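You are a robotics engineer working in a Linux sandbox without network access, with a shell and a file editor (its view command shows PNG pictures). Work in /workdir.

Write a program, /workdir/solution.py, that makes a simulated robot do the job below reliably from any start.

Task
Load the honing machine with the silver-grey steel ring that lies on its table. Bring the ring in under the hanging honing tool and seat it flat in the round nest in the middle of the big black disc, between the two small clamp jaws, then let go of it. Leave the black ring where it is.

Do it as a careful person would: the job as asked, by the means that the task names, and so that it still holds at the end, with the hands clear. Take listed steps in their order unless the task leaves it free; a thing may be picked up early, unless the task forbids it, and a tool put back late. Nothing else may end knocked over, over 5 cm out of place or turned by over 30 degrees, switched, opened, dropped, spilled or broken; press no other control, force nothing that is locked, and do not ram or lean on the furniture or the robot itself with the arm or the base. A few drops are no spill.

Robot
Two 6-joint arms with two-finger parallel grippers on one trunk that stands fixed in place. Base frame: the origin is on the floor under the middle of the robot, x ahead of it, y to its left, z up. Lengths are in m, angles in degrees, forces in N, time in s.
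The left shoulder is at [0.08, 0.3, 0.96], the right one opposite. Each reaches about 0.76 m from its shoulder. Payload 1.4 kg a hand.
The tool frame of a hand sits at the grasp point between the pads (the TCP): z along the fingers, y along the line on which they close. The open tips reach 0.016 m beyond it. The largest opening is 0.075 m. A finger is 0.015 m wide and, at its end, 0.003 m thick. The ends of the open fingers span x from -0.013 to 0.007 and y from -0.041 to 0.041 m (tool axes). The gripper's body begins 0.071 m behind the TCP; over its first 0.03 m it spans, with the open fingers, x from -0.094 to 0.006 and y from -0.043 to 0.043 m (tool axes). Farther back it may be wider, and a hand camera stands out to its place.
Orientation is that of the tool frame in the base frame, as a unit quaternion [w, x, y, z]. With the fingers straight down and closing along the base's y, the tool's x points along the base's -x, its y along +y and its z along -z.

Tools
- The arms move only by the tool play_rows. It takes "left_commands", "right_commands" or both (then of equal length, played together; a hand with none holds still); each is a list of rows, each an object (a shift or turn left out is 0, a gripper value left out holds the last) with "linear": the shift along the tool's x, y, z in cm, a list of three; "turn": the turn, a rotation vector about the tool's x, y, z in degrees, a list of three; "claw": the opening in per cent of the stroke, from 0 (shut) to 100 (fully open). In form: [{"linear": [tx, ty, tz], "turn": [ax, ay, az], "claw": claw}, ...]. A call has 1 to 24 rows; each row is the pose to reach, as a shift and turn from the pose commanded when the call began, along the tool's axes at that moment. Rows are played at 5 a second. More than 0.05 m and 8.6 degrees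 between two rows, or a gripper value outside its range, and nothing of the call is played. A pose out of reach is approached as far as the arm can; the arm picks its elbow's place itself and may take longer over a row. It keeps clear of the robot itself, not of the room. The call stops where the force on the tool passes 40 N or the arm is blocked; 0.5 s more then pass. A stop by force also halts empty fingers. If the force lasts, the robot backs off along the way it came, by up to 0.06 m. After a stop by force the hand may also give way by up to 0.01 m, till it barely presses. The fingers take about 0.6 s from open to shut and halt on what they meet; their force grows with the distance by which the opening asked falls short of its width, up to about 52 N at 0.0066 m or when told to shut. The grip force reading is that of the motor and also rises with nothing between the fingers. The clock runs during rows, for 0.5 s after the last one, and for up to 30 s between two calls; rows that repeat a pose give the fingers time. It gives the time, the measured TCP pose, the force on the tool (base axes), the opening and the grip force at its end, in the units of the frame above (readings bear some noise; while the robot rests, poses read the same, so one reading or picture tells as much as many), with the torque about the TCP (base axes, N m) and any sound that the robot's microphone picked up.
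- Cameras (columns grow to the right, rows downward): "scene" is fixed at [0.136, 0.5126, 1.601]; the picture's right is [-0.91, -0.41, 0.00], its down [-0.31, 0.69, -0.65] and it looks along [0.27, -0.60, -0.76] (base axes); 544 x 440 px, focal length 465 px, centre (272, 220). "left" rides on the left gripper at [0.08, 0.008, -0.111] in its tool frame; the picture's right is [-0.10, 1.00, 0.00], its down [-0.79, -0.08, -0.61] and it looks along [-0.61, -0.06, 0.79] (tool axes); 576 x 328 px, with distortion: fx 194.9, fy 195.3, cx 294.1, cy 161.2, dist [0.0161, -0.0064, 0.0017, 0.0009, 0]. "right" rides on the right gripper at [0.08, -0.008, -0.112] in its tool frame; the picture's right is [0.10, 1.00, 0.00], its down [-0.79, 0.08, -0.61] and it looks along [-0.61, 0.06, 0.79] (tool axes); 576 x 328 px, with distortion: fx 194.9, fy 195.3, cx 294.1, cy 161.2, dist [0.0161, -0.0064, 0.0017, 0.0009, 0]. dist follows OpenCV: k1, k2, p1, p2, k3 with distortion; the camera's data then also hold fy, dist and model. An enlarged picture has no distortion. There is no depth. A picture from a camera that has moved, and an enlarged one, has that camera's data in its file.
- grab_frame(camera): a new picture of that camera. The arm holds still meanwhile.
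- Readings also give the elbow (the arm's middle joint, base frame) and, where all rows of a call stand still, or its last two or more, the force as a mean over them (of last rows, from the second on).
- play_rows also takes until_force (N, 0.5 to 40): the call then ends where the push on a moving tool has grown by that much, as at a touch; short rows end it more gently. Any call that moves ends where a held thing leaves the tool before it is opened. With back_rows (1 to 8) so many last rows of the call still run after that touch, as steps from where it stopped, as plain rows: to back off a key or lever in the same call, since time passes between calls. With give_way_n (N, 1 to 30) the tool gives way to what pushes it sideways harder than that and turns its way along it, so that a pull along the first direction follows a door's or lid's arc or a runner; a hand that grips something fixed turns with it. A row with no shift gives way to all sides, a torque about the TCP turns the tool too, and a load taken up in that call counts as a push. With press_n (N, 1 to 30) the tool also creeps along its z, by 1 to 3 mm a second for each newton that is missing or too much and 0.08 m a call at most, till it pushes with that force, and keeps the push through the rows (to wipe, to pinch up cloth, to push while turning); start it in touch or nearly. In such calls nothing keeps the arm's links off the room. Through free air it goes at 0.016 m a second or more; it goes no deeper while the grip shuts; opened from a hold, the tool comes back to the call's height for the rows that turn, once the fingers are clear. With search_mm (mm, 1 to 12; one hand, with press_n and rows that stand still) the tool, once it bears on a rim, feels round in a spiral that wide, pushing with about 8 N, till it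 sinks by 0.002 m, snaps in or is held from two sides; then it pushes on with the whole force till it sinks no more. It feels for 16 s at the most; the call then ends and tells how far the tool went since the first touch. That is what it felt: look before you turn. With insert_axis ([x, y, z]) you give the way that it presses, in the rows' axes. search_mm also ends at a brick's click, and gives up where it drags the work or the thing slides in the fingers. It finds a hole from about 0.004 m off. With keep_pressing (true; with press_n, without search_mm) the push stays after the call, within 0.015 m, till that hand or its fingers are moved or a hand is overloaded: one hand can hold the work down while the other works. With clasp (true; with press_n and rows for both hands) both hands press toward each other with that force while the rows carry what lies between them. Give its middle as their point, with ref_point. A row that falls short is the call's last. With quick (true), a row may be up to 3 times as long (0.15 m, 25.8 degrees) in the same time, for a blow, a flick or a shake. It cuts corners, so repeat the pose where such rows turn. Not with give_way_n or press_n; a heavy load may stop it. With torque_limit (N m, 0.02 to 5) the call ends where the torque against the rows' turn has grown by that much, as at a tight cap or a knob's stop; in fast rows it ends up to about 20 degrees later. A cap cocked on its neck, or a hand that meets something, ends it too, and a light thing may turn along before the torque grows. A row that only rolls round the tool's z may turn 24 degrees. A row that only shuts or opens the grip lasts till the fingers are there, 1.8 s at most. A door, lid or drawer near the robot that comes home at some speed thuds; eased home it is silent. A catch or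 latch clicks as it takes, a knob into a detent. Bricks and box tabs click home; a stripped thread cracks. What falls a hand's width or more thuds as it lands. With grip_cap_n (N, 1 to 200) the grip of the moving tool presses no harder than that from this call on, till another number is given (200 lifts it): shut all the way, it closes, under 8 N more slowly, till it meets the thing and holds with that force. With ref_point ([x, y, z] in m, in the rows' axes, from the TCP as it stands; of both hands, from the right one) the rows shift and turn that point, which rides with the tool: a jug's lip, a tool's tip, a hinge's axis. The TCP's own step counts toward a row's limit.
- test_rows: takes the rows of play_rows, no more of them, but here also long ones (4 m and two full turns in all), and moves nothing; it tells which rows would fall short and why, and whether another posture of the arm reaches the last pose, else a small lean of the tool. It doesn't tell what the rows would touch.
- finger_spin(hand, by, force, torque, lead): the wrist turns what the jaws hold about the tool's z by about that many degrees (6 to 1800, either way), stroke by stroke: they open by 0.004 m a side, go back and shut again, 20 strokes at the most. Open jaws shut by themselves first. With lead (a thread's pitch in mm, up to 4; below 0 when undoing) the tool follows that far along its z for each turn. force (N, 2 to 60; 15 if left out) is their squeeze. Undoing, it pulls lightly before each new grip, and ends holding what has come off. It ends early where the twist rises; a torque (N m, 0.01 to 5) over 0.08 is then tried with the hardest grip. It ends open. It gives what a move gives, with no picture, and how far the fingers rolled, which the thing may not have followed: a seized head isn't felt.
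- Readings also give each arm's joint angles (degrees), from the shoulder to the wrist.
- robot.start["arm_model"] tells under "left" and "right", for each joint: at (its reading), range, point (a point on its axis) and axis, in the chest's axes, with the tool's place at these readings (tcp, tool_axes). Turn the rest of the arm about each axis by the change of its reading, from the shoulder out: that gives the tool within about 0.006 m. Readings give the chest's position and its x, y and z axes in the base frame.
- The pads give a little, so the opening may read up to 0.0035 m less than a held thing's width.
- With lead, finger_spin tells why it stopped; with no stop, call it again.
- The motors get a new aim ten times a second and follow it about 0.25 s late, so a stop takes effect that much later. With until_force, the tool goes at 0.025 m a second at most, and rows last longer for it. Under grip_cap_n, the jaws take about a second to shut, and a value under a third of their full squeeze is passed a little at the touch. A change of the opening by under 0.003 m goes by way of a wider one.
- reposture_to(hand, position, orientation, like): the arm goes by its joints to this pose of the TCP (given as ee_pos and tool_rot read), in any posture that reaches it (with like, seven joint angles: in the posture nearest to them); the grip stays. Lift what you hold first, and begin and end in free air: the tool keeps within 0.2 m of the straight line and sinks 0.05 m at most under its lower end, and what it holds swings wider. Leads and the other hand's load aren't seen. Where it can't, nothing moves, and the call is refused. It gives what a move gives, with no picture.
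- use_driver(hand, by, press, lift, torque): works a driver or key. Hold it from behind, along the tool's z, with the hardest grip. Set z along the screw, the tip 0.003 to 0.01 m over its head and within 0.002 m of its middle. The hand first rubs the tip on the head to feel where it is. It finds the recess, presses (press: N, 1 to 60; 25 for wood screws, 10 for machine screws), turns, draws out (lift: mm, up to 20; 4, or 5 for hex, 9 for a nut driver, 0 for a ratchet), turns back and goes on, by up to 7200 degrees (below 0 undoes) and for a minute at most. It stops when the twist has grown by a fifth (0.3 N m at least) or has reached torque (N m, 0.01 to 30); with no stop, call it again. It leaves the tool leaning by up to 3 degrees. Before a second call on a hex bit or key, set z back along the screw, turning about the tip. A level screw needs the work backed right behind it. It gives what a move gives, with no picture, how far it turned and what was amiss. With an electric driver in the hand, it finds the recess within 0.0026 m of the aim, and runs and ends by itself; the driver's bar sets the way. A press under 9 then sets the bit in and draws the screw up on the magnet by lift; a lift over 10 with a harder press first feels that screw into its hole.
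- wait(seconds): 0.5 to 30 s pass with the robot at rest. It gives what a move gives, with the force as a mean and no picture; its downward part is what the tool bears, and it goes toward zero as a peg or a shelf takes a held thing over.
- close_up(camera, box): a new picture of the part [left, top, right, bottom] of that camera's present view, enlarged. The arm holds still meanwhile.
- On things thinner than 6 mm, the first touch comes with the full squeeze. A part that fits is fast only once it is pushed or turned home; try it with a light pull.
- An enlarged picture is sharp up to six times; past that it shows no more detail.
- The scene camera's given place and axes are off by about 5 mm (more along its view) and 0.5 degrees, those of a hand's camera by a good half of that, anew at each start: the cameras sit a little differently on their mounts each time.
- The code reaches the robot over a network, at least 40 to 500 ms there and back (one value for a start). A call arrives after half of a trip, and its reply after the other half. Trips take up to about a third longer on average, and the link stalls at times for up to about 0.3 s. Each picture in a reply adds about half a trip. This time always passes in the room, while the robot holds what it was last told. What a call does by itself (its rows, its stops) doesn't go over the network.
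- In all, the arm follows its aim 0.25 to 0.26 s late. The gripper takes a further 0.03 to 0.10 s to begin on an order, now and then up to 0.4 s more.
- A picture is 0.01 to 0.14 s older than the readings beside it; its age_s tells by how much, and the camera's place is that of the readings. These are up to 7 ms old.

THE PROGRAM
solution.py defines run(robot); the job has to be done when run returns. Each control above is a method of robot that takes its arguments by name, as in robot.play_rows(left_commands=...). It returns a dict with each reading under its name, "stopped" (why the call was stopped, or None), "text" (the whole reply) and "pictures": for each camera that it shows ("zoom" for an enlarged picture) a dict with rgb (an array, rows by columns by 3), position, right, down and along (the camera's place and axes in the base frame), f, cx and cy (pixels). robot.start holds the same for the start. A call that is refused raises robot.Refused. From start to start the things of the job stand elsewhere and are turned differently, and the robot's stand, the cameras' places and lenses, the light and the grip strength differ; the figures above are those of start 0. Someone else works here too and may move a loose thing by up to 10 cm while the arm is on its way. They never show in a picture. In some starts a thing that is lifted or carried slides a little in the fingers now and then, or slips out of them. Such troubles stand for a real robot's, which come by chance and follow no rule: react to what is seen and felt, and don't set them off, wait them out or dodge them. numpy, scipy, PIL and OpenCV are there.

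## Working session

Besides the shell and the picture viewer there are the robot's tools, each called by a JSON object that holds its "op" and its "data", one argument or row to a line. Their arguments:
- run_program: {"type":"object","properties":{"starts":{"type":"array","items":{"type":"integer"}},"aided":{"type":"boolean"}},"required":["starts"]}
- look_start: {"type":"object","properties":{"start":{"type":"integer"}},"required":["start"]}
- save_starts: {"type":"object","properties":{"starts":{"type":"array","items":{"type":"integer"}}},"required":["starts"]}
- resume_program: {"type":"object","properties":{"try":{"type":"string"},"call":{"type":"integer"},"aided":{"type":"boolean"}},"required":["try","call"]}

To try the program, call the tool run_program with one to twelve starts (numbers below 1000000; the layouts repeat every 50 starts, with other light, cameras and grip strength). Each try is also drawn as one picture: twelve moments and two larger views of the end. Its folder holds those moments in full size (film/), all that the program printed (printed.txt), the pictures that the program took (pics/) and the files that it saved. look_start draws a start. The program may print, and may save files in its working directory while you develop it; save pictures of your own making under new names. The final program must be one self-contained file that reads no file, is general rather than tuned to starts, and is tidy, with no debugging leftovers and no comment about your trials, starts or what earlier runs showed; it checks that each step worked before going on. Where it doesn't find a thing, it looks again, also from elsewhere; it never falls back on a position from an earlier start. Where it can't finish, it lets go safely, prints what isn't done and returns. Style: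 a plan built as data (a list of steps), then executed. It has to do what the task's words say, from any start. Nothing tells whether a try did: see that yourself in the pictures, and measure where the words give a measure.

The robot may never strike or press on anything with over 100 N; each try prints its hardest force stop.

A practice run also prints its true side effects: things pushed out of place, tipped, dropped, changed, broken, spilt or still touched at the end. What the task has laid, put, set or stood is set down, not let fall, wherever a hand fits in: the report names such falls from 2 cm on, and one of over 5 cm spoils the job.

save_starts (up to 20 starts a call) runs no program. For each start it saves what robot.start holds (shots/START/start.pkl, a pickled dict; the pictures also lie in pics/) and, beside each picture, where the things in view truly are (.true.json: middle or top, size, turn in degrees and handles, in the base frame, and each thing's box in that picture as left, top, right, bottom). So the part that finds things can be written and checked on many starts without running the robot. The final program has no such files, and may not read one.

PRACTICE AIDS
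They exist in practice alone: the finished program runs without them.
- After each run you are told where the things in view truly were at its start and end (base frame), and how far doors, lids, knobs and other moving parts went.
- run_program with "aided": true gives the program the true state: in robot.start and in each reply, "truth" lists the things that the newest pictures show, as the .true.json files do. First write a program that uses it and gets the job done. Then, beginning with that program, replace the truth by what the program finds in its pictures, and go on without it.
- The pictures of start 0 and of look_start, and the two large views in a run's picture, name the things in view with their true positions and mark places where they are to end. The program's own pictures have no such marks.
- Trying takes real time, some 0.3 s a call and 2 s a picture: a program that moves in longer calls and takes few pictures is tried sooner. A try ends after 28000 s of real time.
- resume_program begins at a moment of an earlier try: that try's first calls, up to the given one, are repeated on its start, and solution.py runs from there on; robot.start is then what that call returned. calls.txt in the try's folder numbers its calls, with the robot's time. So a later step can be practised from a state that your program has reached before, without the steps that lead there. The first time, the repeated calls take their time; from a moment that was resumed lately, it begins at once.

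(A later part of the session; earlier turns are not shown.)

```bash
cd /workdir; ls; ls runs; cat vis.py parts.py
```

```text
F.pkl
S.pkl
dev.py
e1.py
e2.py
e3.py
explib.py
geo.py
kin.py
m1.png
m2.png
mont.py
parts.py
pics
runs
shots
solution.py
start0
t1.py
t2.py
t3.py
t4.py
t5.py
t6.py
vis.py
xl.py
002_start1
004_start1
004_start10
004_start3
004_start4
005_start4
006_start16
007_start0
007_start16
008_start0
008_start10
008_start15
008_start27
008_start3
008_start5
import cv2
import numpy as np
from scipy.spatial.transform import Rotation

UP = np.array([0.0, 0.0, 1.0])


def unit(v):
    return v / np.maximum(np.linalg.norm(v, axis=-1, keepdims=True), 1e-12)


def turn(vector):
    """Rotation matrix of a rotation vector in degrees."""
    return Rotation.from_rotvec(vector, degrees=True).as_matrix()


def turn_of(matrix):
    """Rotation vector in degrees of a rotation matrix."""
    return Rotation.from_matrix(matrix).as_rotvec(degrees=True)


class Pose:
    """A place and three axes."""

    def __init__(self, place, axes=np.eye(3)):
        self.place, self.axes = np.array(place, float), np.array(axes, float)

    def __matmul__(self, other):
        return Pose(self.outward(other.place), self.axes @ other.axes)

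    def inverse(self):
        return Pose(-self.place @ self.axes, self.axes.T)

    def outward(self, points):
        return np.asarray(points) @ self.axes.T + self.place

    def inward(self, points):
        return (np.asarray(points) - self.place) @ self.axes


class View:
    """A picture together with its camera."""

    def __init__(self, picture, shift=0.0):
        axes = np.array([picture["right"], picture["down"], picture["along"]], float).T
        self.camera = Pose(np.asarray(picture["position"], float) + shift, axes)
        self.focal = np.array([picture["f"], picture.get("fy", picture["f"])], float)
        self.centre = np.array([picture["cx"], picture["cy"]], float) - 0.5
        self.dist = picture.get("dist")
        self.rgb = picture["rgb"]
        self.grey = np.asarray(picture["rgb"], np.float32).mean(axis=2)
        self.tone = cv2.GaussianBlur(np.log(self.grey + 30.0), (0, 0), 0.6)
        self.size = np.array(self.grey.shape[::-1])

    def project(self, points):
        local = self.camera.inward(points)
        xy = np.clip(local[..., :2] / np.maximum(local[..., 2:], 1e-3), -2.0, 2.0)
        if self.dist is not None:
            k1, k2, p1, p2, k3 = self.dist
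            x, y, r2 = xy[..., 0], xy[..., 1], (xy ** 2).sum(-1)
            gain = 1 + r2 * (k1 + r2 * (k2 + r2 * k3))
            xy = np.stack([x * gain + 2 * p1 * x * y + p2 * (r2 + 2 * x * x),
                           y * gain + 2 * p2 * x * y + p1 * (r2 + 2 * y * y)], -1)
        return xy * self.focal + self.centre

    def shows(self, pixels, margin=2):
        return ((pixels >= margin) & (pixels <= self.size - 1 - margin)).all(-1)

    def sample(self, image, pixels):
        flat = pixels.reshape(len(pixels), -1, 2).astype(np.float32)
        values = cv2.remap(image, flat, None, cv2.INTER_LINEAR, borderMode=cv2.BORDER_REPLICATE)
        return values.reshape(pixels.shape[:-1])


class Turned:
    """A round part, given by its section (radius, height) in mm."""

    CELL = 0.00025

    def __init__(self, section, circles, walls, pieces=36):
        self.circles, self.walls, self.pieces = circles, walls, pieces
        section = np.array(section) / 1000
        self.low = section[:, 1].min() - 0.002
        cells = np.round((section - [0, self.low]) / self.CELL).astype(np.int32)
        mask = np.zeros(cells.max(0)[::-1] + 8, np.uint8)
        cv2.fillPoly(mask, [cells], 1)
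        self.mask = cv2.erode(mask, np.ones((3, 3), np.uint8)) > 0

    def hides(self, points, eye):
        """Which points (own frame) this part hides from the eye."""
        steps = np.r_[np.arange(0.0007, 0.01, 0.0007), np.arange(0.01, 0.12, 0.002)]
        ray = points[:, None] + unit(eye - points)[:, None] * steps[:, None]
        col = np.round(np.hypot(ray[..., 0], ray[..., 1]) / self.CELL).astype(int)
        row = np.round((ray[..., 2] - self.low) / self.CELL).astype(int)
        rows, cols = self.mask.shape
        return self.mask[row.clip(0, rows - 1), col.clip(0, cols - 1)].any(1)

    def edges(self, eye):
        """The short edge pieces seen from the eye: starts, ends and the sign of their contrast."""
        starts, ends, signs = [], [], []
        for radius, height, sign in self.circles:
            count = int(np.clip(radius * 1.2, 18, 90))
            angle = np.linspace(0, 2 * np.pi, count + 1)
            radius = radius * (1 + (np.pi / count) ** 2 / 3)
            line = np.c_[radius * np.cos(angle), radius * np.sin(angle), np.full(count + 1, height)]
            starts.append(line[:-1]), ends.append(line[1:]), signs.append(np.full(count, sign))
        for radius, bottom, top in self.walls:
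            spread = np.arccos(min(1.0, radius / 1000 / np.hypot(*eye[:2])))
            for angle in np.arctan2(eye[1], eye[0]) + np.array([-spread, spread]):
                heights = np.linspace(bottom, top, int((top - bottom) / 2.5) + 1)
                line = np.c_[np.outer(np.full(len(heights), radius), [np.cos(angle), np.sin(angle)]), heights]
                starts.append(line[:-1]), ends.append(line[1:]), signs.append(np.zeros(len(line) - 1))
        starts, ends, signs = np.vstack(starts) / 1000, np.vstack(ends) / 1000, np.concatenate(signs)
        seen = ~self.hides((starts + ends) / 2, eye)
        return starts[seen], ends[seen], signs[seen]


def edge_peaks(view, a, b, normal, signs, reach):
    """Offsets and strengths of the contrast steps across the picture pieces a-b."""
    offsets = np.arange(-reach - 2, reach + 3)
    along = a[:, None] + (b - a)[:, None] * np.linspace(0.05, 0.95, 8)[:, None]
    across = along[:, :, None] + normal[:, None, None] * offsets[:, None]
    profile = view.sample(view.tone, across).mean(1)
    slope = (profile[:, 2:] - profile[:, :-2]) / 2
    slope = np.where(signs[:, None] == 0, np.abs(slope), slope * signs[:, None])
    before, here, after = slope[:, :-2], slope[:, 1:-1], slope[:, 2:]
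    peak = (here > before) & (here >= after) & (here > 0.004)
    shift = np.where(peak, 0.5 * (before - after) / np.minimum(before - 2 * here + after, -1e-9), 0)
    strength = np.where(peak, here / (np.abs(here) + 0.025), 0)
    best = np.argsort(-strength, axis=1)[:, :max(3, reach // 3)]
    return np.take_along_axis(offsets[2:-2] + shift, best, 1), np.take_along_axis(strength, best, 1)


def fit(view, part, guess, place_spread, tilt_spread, hidden=None):
    """The pose near the guess at which the part's edges lie best on the picture's.

    The spreads (m, degrees) tell how far off the guess may be. Returns the pose and its support, 0 to 1.
    """
    scale = np.r_[np.ones(3) * place_spread, np.ones(2) * max(tilt_spread, 1e-3)]
    rng = np.random.default_rng(0)

    def posed(x):
        return Pose(guess.place + x[:3] * scale[:3], guess.axes @ turn([*(x[3:] * scale[3:]), 0]))

    state, support = np.zeros(5), 0.0
    for width in (1.0, 0.35, 0.1, 0.03):
        pose = posed(state)
        starts, ends, signs = part.edges(pose.inward(view.camera.place))
        middles = (starts + ends) / 2
        a, b, m = (view.project(pose.outward(p)) for p in (starts, ends, middles))
        keep = view.shows(m) & (np.linalg.norm(b - a, axis=1) > 0.2)
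        if hidden is not None:
            keep &= ~hidden(pose.outward(middles))
        if keep.sum() < 12:
            return guess, 0.0
        a, b, m, middles, signs = a[keep], b[keep], m[keep], middles[keep], signs[keep]
        normal = unit(b - a)[:, ::-1] * [-1, 1]
        jac = np.stack([((view.project(posed(state + d).outward(middles)) - m) * normal).sum(1)
                        for d in 0.01 * np.eye(5)], 1) / 0.01
        travel = width * np.percentile(np.linalg.norm(jac, axis=1), 90)
        offsets, strength = edge_peaks(view, a, b, normal, signs, int(np.clip(2.5 * travel, 5, 110)))

        def match(steps, blur):
            miss = offsets - (steps @ jac.T)[..., None]
            pull = strength * np.exp(-0.5 * (miss / blur) ** 2)
            nearest = pull.argmax(-1)[..., None]
            weight = np.take_along_axis(pull, nearest, -1)[..., 0]
            score = weight.sum(-1) - 0.5 * ((state + steps) ** 2).sum(-1)
            return score, weight, np.take_along_axis(miss, nearest, -1)[..., 0]

        blur = max(1.0, travel / 5)
        steps = np.vstack([np.zeros(5), width * rng.normal(size=(int(3000 * width), 5))])
        scores = np.concatenate([match(chunk, blur)[0] for chunk in np.array_split(steps, 10)])
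        steps = np.vstack([steps[:1], steps[np.argsort(-scores)[:int(60 * width) + 4]]])
        for blur in np.geomspace(blur, max(0.9, blur / 4), 10):
            _, weight, miss = match(steps, blur)
            weight = weight / blur ** 2
            hessian = np.einsum("ng,gi,gj->nij", weight, jac, jac) + np.eye(5)
            steps += np.linalg.solve(hessian, ((weight * miss) @ jac - state - steps)[..., None])[..., 0]
        score, weight, _ = match(steps, blur)
        state, support = state + steps[score.argmax()], float(weight[score.argmax()].mean())
    return posed(state), support


class Fingers:
    """The outline of the open fingers, as the hand's camera sees it, in the tool frame."""

    def __init__(self, opening, outline):
        starts, ends = [], []
        for a, b in zip(outline[:-1], outline[1:]):
            line = np.linspace(a, b, int(np.linalg.norm(np.subtract(a, b)) / 2.5) + 2) / 1000 + [0, opening / 2, 0]
            starts += [line[:-1], line[1:] * [1, -1, 1]]
            ends += [line[1:], line[:-1] * [1, -1, 1]]
        self.starts, self.ends = np.vstack(starts), np.vstack(ends)

    def edges(self, eye):
        return self.starts, self.ends, np.zeros(len(self.starts))


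def circle_votes(view, frame, area, circles):
    """Likely centres of a set of level circles, best first, as (score, x, y) in the frame.

    A circle is (radius, height, shift along x, dark inside, first and last angle).
    """
    cell = 0.002
    pad = int(max(c[0] + abs(c[2]) for c in circles) / cell) + 3
    xs, ys = (np.arange(round(lo / cell) - pad, round(hi / cell) + pad + 1) * cell for lo, hi in area)
    x, y = np.meshgrid(xs, ys, indexing="ij")
    total = np.zeros(x.shape, np.float32)
    for radius, height, shift, dark_inside, arc in circles:
        pixels = view.project(frame.outward(np.stack([x, y, np.full_like(x, height)], -1)))
        flat = cv2.GaussianBlur(view.sample(view.tone, pixels), (0, 0), 0.8)
        gx, gy = (g * view.shows(pixels) for g in np.gradient(flat))
        power = gx ** 2 + gy ** 2 + 0.02 ** 2
        angle = np.radians(np.linspace(*arc, 360))
        if dark_inside:
            pairs = [(gx / np.sqrt(power), np.cos(angle)), (gy / np.sqrt(power), np.sin(angle))]
        else:
            pairs = [((gx ** 2 - gy ** 2) / power, np.cos(2 * angle)), (2 * gx * gy / power, np.sin(2 * angle))]
        cells = np.round(pad + np.array([shift + radius * np.cos(angle), radius * np.sin(angle)]) / cell).astype(int)
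        for field, weights in pairs:
            kernel = np.zeros((2 * pad + 1, 2 * pad + 1), np.float32)
            np.add.at(kernel, tuple(cells), weights / len(angle) / len(circles))
            total += cv2.filter2D(field.astype(np.float32), -1, kernel)
    inner = np.s_[pad:-pad, pad:-pad]
    total, x, y = total[inner], x[inner], y[inner]
    peaks = total == cv2.dilate(total, np.ones((15, 15), np.uint8))
    return sorted(zip(total[peaks], x[peaks], y[peaks]), reverse=True)
RING = Turned(section=[(13.9, 1), (15, 0), (29.2, 0), (30, 0.9), (30, 21.1), (29.2, 22), (15, 22), (13.9, 21)],
              circles=[(29.25, 22, 0), (30, 21.15, 0), (14.9, 22, 0), (13.9, 20.9, 0), (30, 0.9, 0), (29.15, 0, 0)],
              walls=[(30, 1, 21)])
NEST = Turned(section=[(17, -18), (47, -18), (47, -1), (46, 0), (44, 0), (44, 9), (43, 10), (33.4, 10), (32, 8.5),
                       (32, 0), (17, 0)],
              circles=[(42.9, 10, 0), (43.9, 9, 0), (33.35, 10, 0), (31.85, 8.5, 0), (31.85, 0, 0), (43.9, 0, 0), (46, 0, 0),
                       (47, -1, 0), (47, -18, 0)],
              walls=[(43.9, 0, 9), (47, -18, -1)])
FINGER_OUTLINE = [(-19.7, 0, -0.7), (-9.3, 0, 11.3), (-4.7, 0, 16.2), (5.5, 0, 16), (6.3, 2.6, 16.3), (5.8, 7.7, -10.7),
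                  (5.9, 14.7, -27.9)]
FULL = (0, 360)
NEST_CIRCLES = [(0.22, -0.023, 0.05, True, (115, 245)), (0.044, 0.010, 0, False, FULL), (0.033, 0.010, 0, False, FULL)]
def ring_circles(floor):
    return [(0.0143, floor + 0.022, 0, True, FULL), (0.0297, floor + 0.022, 0, False, FULL), (0.03, floor, 0, False, FULL)]
def shade(view,pose,nest):
    a=np.linspace(0,2*np.pi,40)
    top=pose.outward(np.c_[.022*np.cos(a),.022*np.sin(a),0*a+.022])
    ys=np.linspace(-.25,.25,40); strip=nest.outward(np.c_[0*ys-.225,ys,0*ys-.03]); u=view.project(strip); u=u[view.shows(u)]
    return np.median(view.sample(view.grey,view.project(top)))/np.percentile(view.sample(view.grey,u),70)
```

```bash
cd /workdir; cat explib.py kin.py e3.py dev.py mont.py
```

```text
import numpy as np, pickle
from scipy.spatial.transform import Rotation as Rot
def quat2R(q): return Rot.from_quat([q[1],q[2],q[3],q[0]]).as_matrix()
def toolR(yaw,pitch,roll=0):
    return Rot.from_euler('ZXY',[yaw,roll,180-pitch],degrees=True).as_matrix()
def angles(R):
    y,r,p=Rot.from_matrix(R).as_euler('ZXY',degrees=True); return np.round([y,(180-p+180)%360-180,r],1)
LOG=[]
class Arm:
    def __init__(s,robot,side):
        s.robot=robot;s.side=side;s.take(robot.start); s.base=np.array([0.06,0.3 if side=='left' else -0.3])
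    def take(s,o):
        s.o=o;s.p=np.array(o[s.side+'_ee_pos']);s.R=quat2R(o[s.side+'_tool_rot'])
    def show(s,tag):
        o=s.o;k=s.side
        r=[t for t in o.get('truth',[]) if t['name']=='raw ring']
        print(tag,'t',o['t'],'p',s.p,angles(s.R),'F',o[k+'_wrist_force'],'w',o[k+'_grip_width'],'j',o[k+'_joint angles'],o['stopped'] or '',(r[0]['centre'],r[0]['tilt']) if r else '')
    def move(s,p,R=None,step=0.03,turn=7,claw=None,hold=0,tag='',**kw):
        R=s.R if R is None else R
        d=s.R.T@(np.array(p)-s.p); w=Rot.from_matrix(s.R.T@R).as_rotvec(degrees=True)
        n=int(min(24-hold,max(1,np.ceil(np.linalg.norm(d)/step),np.ceil(np.linalg.norm(w)/turn))))
        rows=[{'linear':(100*d*min(i,n)/n).tolist(),'turn':(w*min(i,n)/n).tolist()} for i in range(1,n+1+hold)]
        if claw is not None:
            for r in rows:r['claw']=claw
        s.take(s.robot.play_rows(**{s.side+'_commands':rows},**kw))
        if tag is not None: s.show(tag+' '+str(np.round(1000*(s.p-p),1)))
    def goto(s,p,R=None,n=2,tol=0.0015,**kw):
        R=s.R if R is None else R
        s.move(p,R,**kw)
        for i in range(n):
            if np.linalg.norm(s.p-p)<tol or s.o['stopped']:break
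            s.move(p,R,**kw)
    def grip(s,claw,n=4,**kw):
        s.take(s.robot.play_rows(**{s.side+'_commands':[{'claw':claw}]*n},**kw)); s.show('grip')
    def yaw_to(s,p): return np.degrees(np.arctan2(p[1]-s.base[1],p[0]-s.base[0]))
def snap(robot,cam,tag,arm=None,box=None):
    o=robot.grab_frame(camera=cam) if box is None else robot.close_up(camera=cam,box=[int(b) for b in box])
    p=list(o['pictures'].values())[0]
    LOG.append(dict(tag=tag,cam=cam,pic=p,truth=o.get('truth'),p=None if arm is None else arm.p,R=None if arm is None else arm.R))
    pickle.dump(LOG,open('log.pkl','wb'))
    r=[t for t in o.get('truth',[]) if t['name']=='raw ring']
    return p
    return p
def proj(p, X):
    d = np.array(X) - p['position']
    z = d @ p['along']
    return np.array([p['cx'] + p['f'] * (d @ p['right']) / z, p['cy'] + p['f'] * (d @ p['down']) / z]), z
def boxat(p,X,half):
    c,z=proj(p,X);h=half*p['f']/z;H,W=p['rgb'].shape[:2]
    return [max(0,c[0]-h),max(0,c[1]-h*H/W),min(W-1,c[0]+h),min(H-1,c[1]+h*H/W)]
def truth(o,name):
    t=[t for t in o['truth'] if t['name']==name][0]; return np.array(t.get('centre',t.get('top')))
J6=[0,1,3,4,5,6]
class Kin:
    def __init__(s,start,side):
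        m=start['arm_model'][side]; c=np.array(start['chest position'])
        s.at=np.array(m['at'])[J6]; s.pt=np.array(m['point'])[J6]+c; s.ax=np.array(m['axis'])[J6]; s.ax/=np.linalg.norm(s.ax,axis=1)[:,None]
        s.tcp=np.array(m['tcp'])+c; s.R0=Rot.from_matrix(np.array(m['tool_axes']).T).as_matrix(); s.rng=np.array(m['range'])[J6]
    def fk(s,q):
        R=np.eye(3);t=np.zeros(3);A=[];P=[]
        for i in range(6):
            A.append(R@s.ax[i]);P.append(R@s.pt[i]+t)
            Ri=Rot.from_rotvec(s.ax[i]*np.radians(q[i]-s.at[i])).as_matrix()
            t=t+R@(s.pt[i]-Ri@s.pt[i]);R=R@Ri
        p=R@s.tcp+t;A=np.array(A)
        return p,R@s.R0,np.vstack([np.cross(A,p-np.array(P)).T,A.T])
    def ik(s,p,R,q):
        q=np.array(q,float)
        for i in range(60):
            p0,R0,J=s.fk(q); e=np.r_[p-p0,0.1*Rot.from_matrix(R@R0.T).as_rotvec()];J=J*np.array([1,1,1,.1,.1,.1])[:,None]
            d=np.degrees(np.linalg.solve(J.T@J+1e-6*np.eye(6),J.T@e)); d*=min(1,10/max(abs(d).max(),1e-9)); q+=d; q[2]=max(q[2],19)
            if abs(d).max()<1e-3:break
        return q
DATA=[]
class JArm(Arm):
    def __init__(s,robot,side):
        super().__init__(robot,side); s.k=Kin(robot.start,side); s.qc=s.k.at.copy(); s.load=0
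    def q(s): return np.array(s.o[s.side+'_joint angles'])[J6]
    def cmd(s,q,hold=1,claw=None,tag='',step=0.025):
        p0,R0,_=s.k.fk(s.qc);p1,R1,_=s.k.fk(q)
        n=int(max(1,np.ceil(np.linalg.norm(p1-p0)/step),np.ceil(np.abs(q-s.qc).max()/5)));n=min(n,24-hold)
        rows=[]
        for i in range(1,n+1+hold):
            p,R,_=s.k.fk(s.qc+(q-s.qc)*min(i,n)/n)
            rows.append({'linear':(100*R0.T@(p-p0)).tolist(),'turn':Rot.from_matrix(R0.T@R).as_rotvec(degrees=True).tolist()})
            if claw is not None: rows[-1]['claw']=claw
        s.qc=np.array(q,float);s.take(s.robot.play_rows(**{s.side+'_commands':rows}));s.rec(tag)
    def rec(s,tag):
        r=[t for t in s.o.get('truth',[]) if t['name']=='raw ring']
        DATA.append(dict(tag=tag,qc=s.qc.copy(),q=s.q(),p=s.p,R=s.R,load=s.load,F=s.o[s.side+'_wrist_force'],t=s.o['t'],ring=r[0] if r else None,stopped=s.o['stopped']))
    def qm(s): return s.k.ik(s.p,s.R,s.q())
    def jgoto(s,p,R,n=3,**kw):
        qt=s.k.ik(p,R,s.q())
        for i in range(n): s.cmd(s.qc+qt-s.qm(),**kw)
        s.show(kw.get('tag','')+str(np.round(1000*(s.p-p),1)))
def run(robot):
    s=robot.start; sc=s['pictures']['scene']
    n=truth(s,'honing nest'); r=truth(s,'raw ring')
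    side='left' if n[1]>0 else 'right'
    a=JArm(robot,side); a.show=lambda t:None
    import builtins
    snap(robot,side,'tips',a,[200,90,390,198])
    snap(robot,'scene','snest',a,boxat(sc,n,0.1))
    snap(robot,'scene','sstrip',a,boxat(sc,n+[-0.2,-0.03,-0.02],0.2))
    a.jgoto(a.p+[0,0,0.09],toolR(0,30),n=1,tag='up')
    c=n+[-0.25,0,0.09]; c[1]=n[1]+(0.03 if side=='left' else -0.08)
    a.jgoto(c,toolR(a.yaw_to(c)*0.4,38),n=1)
    p=snap(robot,side,'survey',a)
    r=truth(LOG[-1],'raw ring')
    snap(robot,side,'surveyr',a,boxat(p,r,0.08));snap(robot,side,'surveyn',a,boxat(p,n,0.12))
    yaw=a.yaw_to(r)*0.7; u=np.array([np.cos(np.radians(yaw)),np.sin(np.radians(yaw)),0])
    R=toolR(yaw,65)
    g=r+[0,0,0.017]-0.010*u
    a.jgoto(g+[0,0,0.055]-0.02*u,R,n=2)
    p=snap(robot,side,'pre',a); snap(robot,side,'prez',a,boxat(p,r,0.07))
    a.jgoto(g+[0,0,0.03],R,n=2)
    p=snap(robot,side,'pre2',a); snap(robot,side,'pre2z',a,boxat(p,r+[0,0,.01],0.075))
    yaw=a.yaw_to(n); u=np.array([np.cos(np.radians(yaw)),np.sin(np.radians(yaw)),0]); R=toolR(yaw,65)
    a.jgoto(a.p+[0,0,0.04],a.R,n=1)
    a.jgoto(n-0.07*u+[0,0,0.065],R,n=2)
    p=snap(robot,side,'before',a); snap(robot,side,'beforez',a,boxat(p,n+[0,0,.01],0.1))
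import pickle,json,sys,time
from vis import *
from mont import mont
exec(open('parts.py').read())
np.set_printoptions(precision=2,suppress=True,linewidth=200)
def tr(truth,name):
    t=[t for t in truth if t['name']==name][0]; return np.array(t.get('centre',t.get('top')))
def draw(view,items,flip=False,S=1,crop=None):
    im=(255*(view.rgb/255.)**.7).astype('uint8')
    if S!=1: im=cv2.resize(im,None,fx=S,fy=S,interpolation=cv2.INTER_CUBIC)
    im=np.ascontiguousarray(im)
    for k,(part,pose) in enumerate(items):
        a,b,_=part.edges(pose.inward(view.camera.place))
        for u in view.project(pose.outward((a+b)/2)):
            u=np.round((u+.5)*S-.5).astype(int)
            if 0<=u[0]<im.shape[1] and 0<=u[1]<im.shape[0]: im[u[1]:u[1]+2,u[0]:u[0]+2]=[(255,0,0),(0,255,0),(255,0,255)][k%3]
    return im[::-1,::-1] if flip else im
def logs(run,starts,tags):
    for s in starts:
        for l in pickle.load(open(f'runs/{run}_start{s}/log.pkl','rb')):
            if l['tag'] in tags: yield s,l
def tilt(p): return np.degrees(p.axes[:2,2])
import sys,pickle,numpy as np,cv2
from PIL import Image
def mont(ims,cols,fn,labels=None,W=576,H=None):
    H=H or max(i.shape[0] for i in ims)
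    out=np.zeros(((len(ims)+cols-1)//cols*H,cols*W,3),'uint8')
    for k,im in enumerate(ims):
        im=np.ascontiguousarray(im[:H,:W]).copy()
        if labels: cv2.putText(im,str(labels[k]),(4,14),0,0.5,(255,255,0),1)
        out[k//cols*H:k//cols*H+im.shape[0],k%cols*W:k%cols*W+im.shape[1]]=im
    Image.fromarray(out).save(fn)
if __name__=='__main__':
    L=pickle.load(open(sys.argv[1]+'/log.pkl','rb'))
    if len(sys.argv)>2: L=[l for l in L if l['tag'] in sys.argv[2:]]
    ims=[(l['pic']['rgb'] if l['cam']=='scene' else l['pic']['rgb'][::-1,::-1]) for l in L]
    ims=[(255*(i/255.)**.8).astype('uint8') for i in ims]
    ims=[i if i.shape[0]<=328 else i[56:384] for i in ims]
    mont(ims,3,'m1.png',[l['tag'] for l in L])
```

View /workdir/start0/pics/000_scene.png

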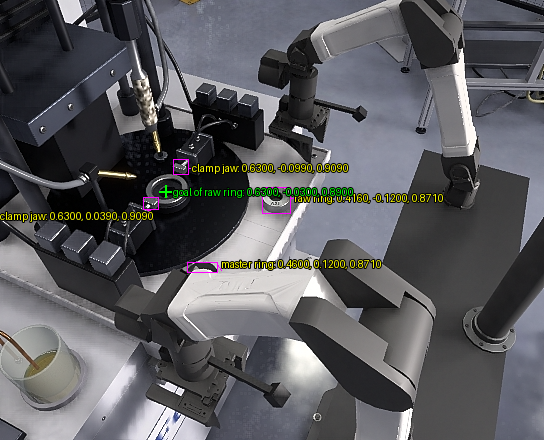

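```bash
cd /workdir; python3 mont.py runs/008_start3; cat t6.py; cat runs/006_start16/printed.txt | cut -c1-260; cat e1.py; cat e2.py
```

```text
from dev import *
for s in range(30):
    d=pickle.load(open(f'shots/{s}/start.pkl','rb'));T=json.load(open(f'shots/{s}/pics/000_scene.true.json'))['things']
    v=View(d['pictures']['scene']);n=tr(T,'honing nest');r=tr(T,'raw ring');t=time.time()
    c=circle_votes(v,Pose([0,0,.89]),((.45,.95),(-.35,.35)),NEST_CIRCLES)
    p,sup=fit(v,NEST,Pose([c[0][1],c[0][2],.89]),0.004,0.3)
    c2=circle_votes(v,p,((-.27,0),(-.28,.28)),ring_circles(-.03))
    o=[]
    for sc,x,y in c2[:4]:
        q,su=fit(v,RING,p@Pose([x,y,-.03]),0.003,0.3); e=np.linalg.norm(p.inward(q.place)[:2]-(r-n)[:2])
        o.append(f"{'*' if e<.015 else ''}{sc:.2f}/{su:.2f}/{shade(v,q,p):.2f}")
    print(s,f'{c[0][0]:.2f} {c[1][0]:.2f} sup {sup:.2f}',(1000*(p.place-n)).round(),*o,round(time.time()-t,1))
for s,l in logs('008',(0,3,5,10,15,27),('survey',)):
    v=View(l['pic']);n=tr(l['truth'],'honing nest');r=tr(l['truth'],'raw ring')
    sups=[]
    for k in range(5):
        p,sup=fit(v,NEST,Pose(n+np.random.default_rng(k).normal(size=3)*.01),0.018,3);sups.append((round(sup,2),(1000*(p.place-n)).round().tolist()))
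    print(s,sups)
    p=[x for x in pickle.load(open('F.pkl','rb')) if x[:2]==(s,'surveyn')][0][3]
    c2=circle_votes(v,p,((-.27,0),(-.28,.28)),ring_circles(-.03));o=[]
    for sc,x,y in c2[:5]:
        q,su=fit(v,RING,p@Pose([x,y,-.03]),0.003,1); e=np.linalg.norm(p.inward(q.place)[:2]-(r-n)[:2])
        o.append(f"{'*' if e<.025 else ''}{sc:.2f}/{su:.2f}/{shade(v,q,p):.2f}/{1000*p.inward(q.place)[2]:.0f}")
    print('   ',*o)
up [ 0.4 -0.8 -1.6] t 1.2 p [0.3978 0.2965 0.9732] [-0.2 14.6 -0.1] F [6.2, 1.0, 0.8] w 0.0749 j [0.5, 10.4, 0.0, 94.1, 60.9, 90.0, 0.3]  ([0.525, -0.048, 0.871], 0)
look [-7.9 34.3  1.5] t 3.9 p [0.4691 0.0223 1.0025] [-32.3  20.5   0.1] F [-1.2, 1.5, 0.4] w 0.0749 j [34.2, 54.2, 0.0, 18.9, 86.3, 90.7, 1.8]  ([0.525, -0.048, 0.871], 0)
    look ring [0.525, -0.048, 0.871] 0
pre [-0.9  2.5 -7.3] t 6.1 p [ 0.5041 -0.0305  0.9377] [-36.7  61.8  -0.2] F [4.2, -2.1, -0.1] w 0.0749 j [36.6, 25.7, 0.0, 103.4, -10.9, 89.9, 0.1]  ([0.525, -0.048, 0.871], 0)
pre [-2.   0.1 -5.3] t 7.0 p [ 0.503  -0.0329  0.9397] [-36.9  62.5  -0.1] F [5.3, -2.8, -1.6] w 0.0749 j [36.9, 25.5, 0.0, 103.8, -11.8, 90.0, 0.1]  ([0.525, -0.048, 0.871], 0)
pre [-1.   0.  -2.7] t 7.8 p [ 0.504  -0.033   0.9423] [-37.   62.6   0.1] F [0.1, 1.0, -2.1] w 0.0749 j [36.9, 25.4, 0.0, 103.4, -11.4, 89.9, -0.2]  ([0.525, -0.048, 0.871], 0)
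    pre ring [0.525, -0.048, 0.871] 0
    prez ring [0.525, -0.048, 0.871] 0
pre2 [-1.   0.3 13.4] t 9.3 p [ 0.52   -0.0447  0.9234] [-36.9  63.8   0.2] F [-2.6, 2.2, 0.3] w 0.0749 j [36.9, 30.9, 0.0, 100.7, -15.4, 90.1, -0.1]  ([0.525, -0.048, 0.871], 0)
pre2 [ 0.9 -0.9  0.9] t 10.2 p [ 0.5219 -0.0459  0.9109] [-36.7  63.4   0.2] F [-2.4, 1.7, 1.4] w 0.0749 j [36.9, 32.6, 0.0, 100.7, -16.7, 90.1, -0.1]  ([0.525, -0.048, 0.871], 0)
pre2 [ 1.2 -1.1  1.3] t 11.0 p [ 0.5222 -0.0461  0.9113] [-37.1  63.5  -0.1] F [-4.4, 1.8, -0.4] w 0.0749 j [36.7, 32.6, 0.0, 100.6, -16.7, 89.5, -0.1]  ([0.525, -0.048, 0.871], 0)
    pre2 ring [0.525, -0.048, 0.871] 0
    pre2z ring [0.525, -0.048, 0.871] 0
    pre2s ring [0.525, -0.048, 0.871] 0
at [ 1.2 -2.2  3.8] t 12.9 p [ 0.5222 -0.0472  0.8888] [-37.1  63.3  -0.2] F [-0.2, 0.7, 0.7] w 0.0749 j [36.8, 35.4, 0.0, 101.9, -20.6, 89.8, 0.0]  ([0.525, -0.048, 0.871], 0)
at [ 1.1 -0.7  1. ] t 13.8 p [ 0.5221 -0.0457  0.886 ] [-36.9  63.1  -0.1] F [-0.6, 0.9, 1.7] w 0.0749 j [36.8, 35.5, 0.0, 102.2, -20.9, 90.0, 0.0]  ([0.525, -0.048, 0.871], 0)
at [ 0.1  0.  -0.7] t 14.7 p [ 0.5211 -0.045   0.8843] [-36.9  62.9   0. ] F [0.2, -0.1, 1.8] w 0.0749 j [36.8, 35.5, 0.0, 102.5, -21.0, 89.9, 0.0]  ([0.525, -0.048, 0.871], 0)
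    at ring [0.525, -0.048, 0.871] 0
    ats ring [0.525, -0.048, 0.871] 0
grip t 16.7 p [ 0.5205 -0.0447  0.8832] [-36.7  63.2  -0. ] F [-0.2, 0.6, 1.9] w 0.06 j [36.8, 35.5, 0.0, 103.0, -21.7, 90.1, 0.0]  ([0.525, -0.047, 0.871], 0)
lift [-14.7  12.3 -53.4] t 18.8 p [ 0.5063 -0.0327  0.8916] [-36.7  54.5   0. ] F [-1.3, 2.1, -7.3] w 0.0596 j [36.7, 32.6, 0.0, 98.5, -5.6, 90.1, 0.0]  ([0.509, -0.035, 0.876], 7)
lift [-4.7  2.7 -0.9] t 20.6 p [ 0.5163 -0.0423  0.9441] [-36.7  62.4   0.1] F [6.6, -3.3, -4.7] w 0.0596 j [36.9, 28.3, 0.0, 98.3, -9.0, 90.2, 0.0]  ([0.521, -0.044, 0.929], 1)
lift [-2.8  2.2  1.9] t 21.5 p [ 0.5182 -0.0428  0.9469] [-36.8  62.8   0.2] F [-2.0, 1.1, -4.6] w 0.0596 j [36.9, 28.4, 0.0, 97.9, -9.1, 90.2, -0.1]  ([0.523, -0.045, 0.932], 2)
    lift ring [0.523, -0.045, 0.932] 2
    liftz ring [0.524, -0.046, 0.934] 2
before [ 4.4 -9.2 15.8] t 24.2 p [0.6421 0.0494 0.9558] [-22.8  64.7  -1.7] F [-6.3, 2.6, -6.2] w 0.0596 j [23.0, 40.3, 0.0, 77.9, -3.0, 89.5, 1.6]  ([0.647, 0.046, 0.943], 4)
before [ 0.2 -3.5  3.8] t 25.0 p [0.6379 0.0551 0.9438] [-22.5  63.2  -0.8] F [3.4, -2.1, -2.4] w 0.0596 j [22.9, 40.3, 0.0, 79.6, -3.1, 89.9, 0.8]  ([0.643, 0.051, 0.93], 2)
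before [1.3 2.  0.9] t 25.9 p [0.639  0.0606 0.9409] [-22.6  63.    0. ] F [-3.5, 0.2, -2.4] w 0.0596 j [22.4, 40.3, 0.0, 80.1, -3.4, 89.8, -0.1]  ([0.644, 0.057, 0.928], 2)
    before ring [0.644, 0.057, 0.928] 2
    beforez ring [0.644, 0.057, 0.928] 2
over [-6.4  4.   2.9] t 29.0 p [0.719  0.0259 0.9379] [-22.7  63.    0.1] F [-4.8, 2.0, -3.9] w 0.0595 j [22.5, 72.9, 0.0, 19.8, 24.4, 89.8, -0.1]  ([0.724, 0.024, 0.923], 2)
over [-6.   3.7  0.9] t 29.8 p [0.7194 0.0256 0.9359] [-22.7  63.    0.1] F [-3.7, 1.5, -2.5] w 0.0595 j [22.6, 73.5, 0.0, 18.9, 24.7, 89.9, -0.1]  ([0.725, 0.024, 0.921], 2)
over [-6.2  4.   0.9] t 30.7 p [0.7192 0.0259 0.9359] [-22.7  62.8   0.1] F [-3.2, 1.2, -2.9] w 0.0595 j [22.6, 73.5, 0.0, 18.8, 24.9, 89.8, -0.1]  ([0.724, 0.024, 0.921], 2)
    over ring [0.724, 0.024, 0.921] 2
    overz ring [0.724, 0.024, 0.921] 2
    overs ring [0.724, 0.024, 0.921] 2
def run(robot):
    s=robot.start; sc=s['pictures']['scene']
    n=truth(s,'honing nest'); r=truth(s,'raw ring')
    side='left' if n[1]>0 else 'right'
    a=Arm(robot,side); b=Arm(robot,'right' if side=='left' else 'left')
    th=63
    a.move(a.p+[0,0,0.09],toolR(0,15),tag='up')
    yaw=a.yaw_to(r); u=np.array([np.cos(np.radians(yaw)),np.sin(np.radians(yaw)),0])
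    a.move(r-0.06*u+[0,0,0.13],toolR(yaw,20),tag='look')
    p=snap(robot,side,'look',a)
    R=toolR(yaw,th)
    g=r+[0,0,0.014]-0.005*u
    a.goto(g+[0,0,0.06]-0.02*u,R,tag='pre')
    p=snap(robot,side,'pre',a); snap(robot,side,'prez',a,boxat(p,r,0.07))
    a.goto(g+[0,0,0.025],R,tag='pre2')
    p=snap(robot,side,'pre2',a); snap(robot,side,'pre2z',a,boxat(p,r,0.07))
    snap(robot,'scene','pre2s',a,boxat(sc,r,0.12))
    a.goto(g,R,step=0.01,tag='at')
    p=snap(robot,side,'at',a)
    snap(robot,'scene','ats',a,boxat(sc,r,0.07))
    a.grip(0)
    a.goto(g+[0,0,0.06],R,step=0.01,tag='lift')
    p=snap(robot,side,'lift',a); snap(robot,side,'liftz',a,boxat(p,a.p,0.07))
    yaw=a.yaw_to(n); u=np.array([np.cos(np.radians(yaw)),np.sin(np.radians(yaw)),0]); R=toolR(yaw,th)
    a.goto(n-0.10*u+[0,0,0.05],R,step=0.02,tag='before')
    p=snap(robot,side,'before',a); snap(robot,side,'beforez',a,boxat(p,n+[0,0,.02],0.12))
    a.goto(n-0.005*u+[0,0,0.045],R,step=0.01,tag='over')
    p=snap(robot,side,'over',a); snap(robot,side,'overz',a,boxat(p,n+[0,0,.02],0.07))
    snap(robot,'scene','overs',a,boxat(sc,n,0.08))
def run(robot):
    s=robot.start; sc=s['pictures']['scene']
    n=truth(s,'honing nest'); r=truth(s,'raw ring')
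    side='left' if n[1]>0 else 'right'
    a=JArm(robot,side); a.rec('start')
    th=64
    a.jgoto(a.p+[0,0,0.09],toolR(0,30),n=1,tag='up')
    yaw=a.yaw_to(r); u=np.array([np.cos(np.radians(yaw)),np.sin(np.radians(yaw)),0])
    R=toolR(yaw,th)
    g=r+[0,0,0.017]-0.010*u
    a.jgoto(g+[0,0,0.10],R,tag='pre')
    def stairs(tag):
        q0=a.qc.copy()
        st=np.array([.3,.3,.3,.8,.8,.8])
        for k in [1,2,3,4,5,6,5,4,3,2,1,0,-1,-2,-3,-2,-1,0]:
            a.cmd(q0+st*k*np.array([1,-1,1,-1,1,1]),tag=tag)
        for i in range(3):
            a.take(robot.wait(seconds=1)); a.rec(tag+'wait')
    stairs('free')
    a.jgoto(g+[0,0,0.03],R,tag='pre2')
    a.jgoto(g,R,tag='at')
    a.grip(0);a.load=1
    a.jgoto(g+[0,0,0.08],R,n=4,tag='lift')
    snap(robot,side,'lift',a)
    stairs('load')
    pickle.dump((s,side,DATA),open('data.pkl','wb'))
```

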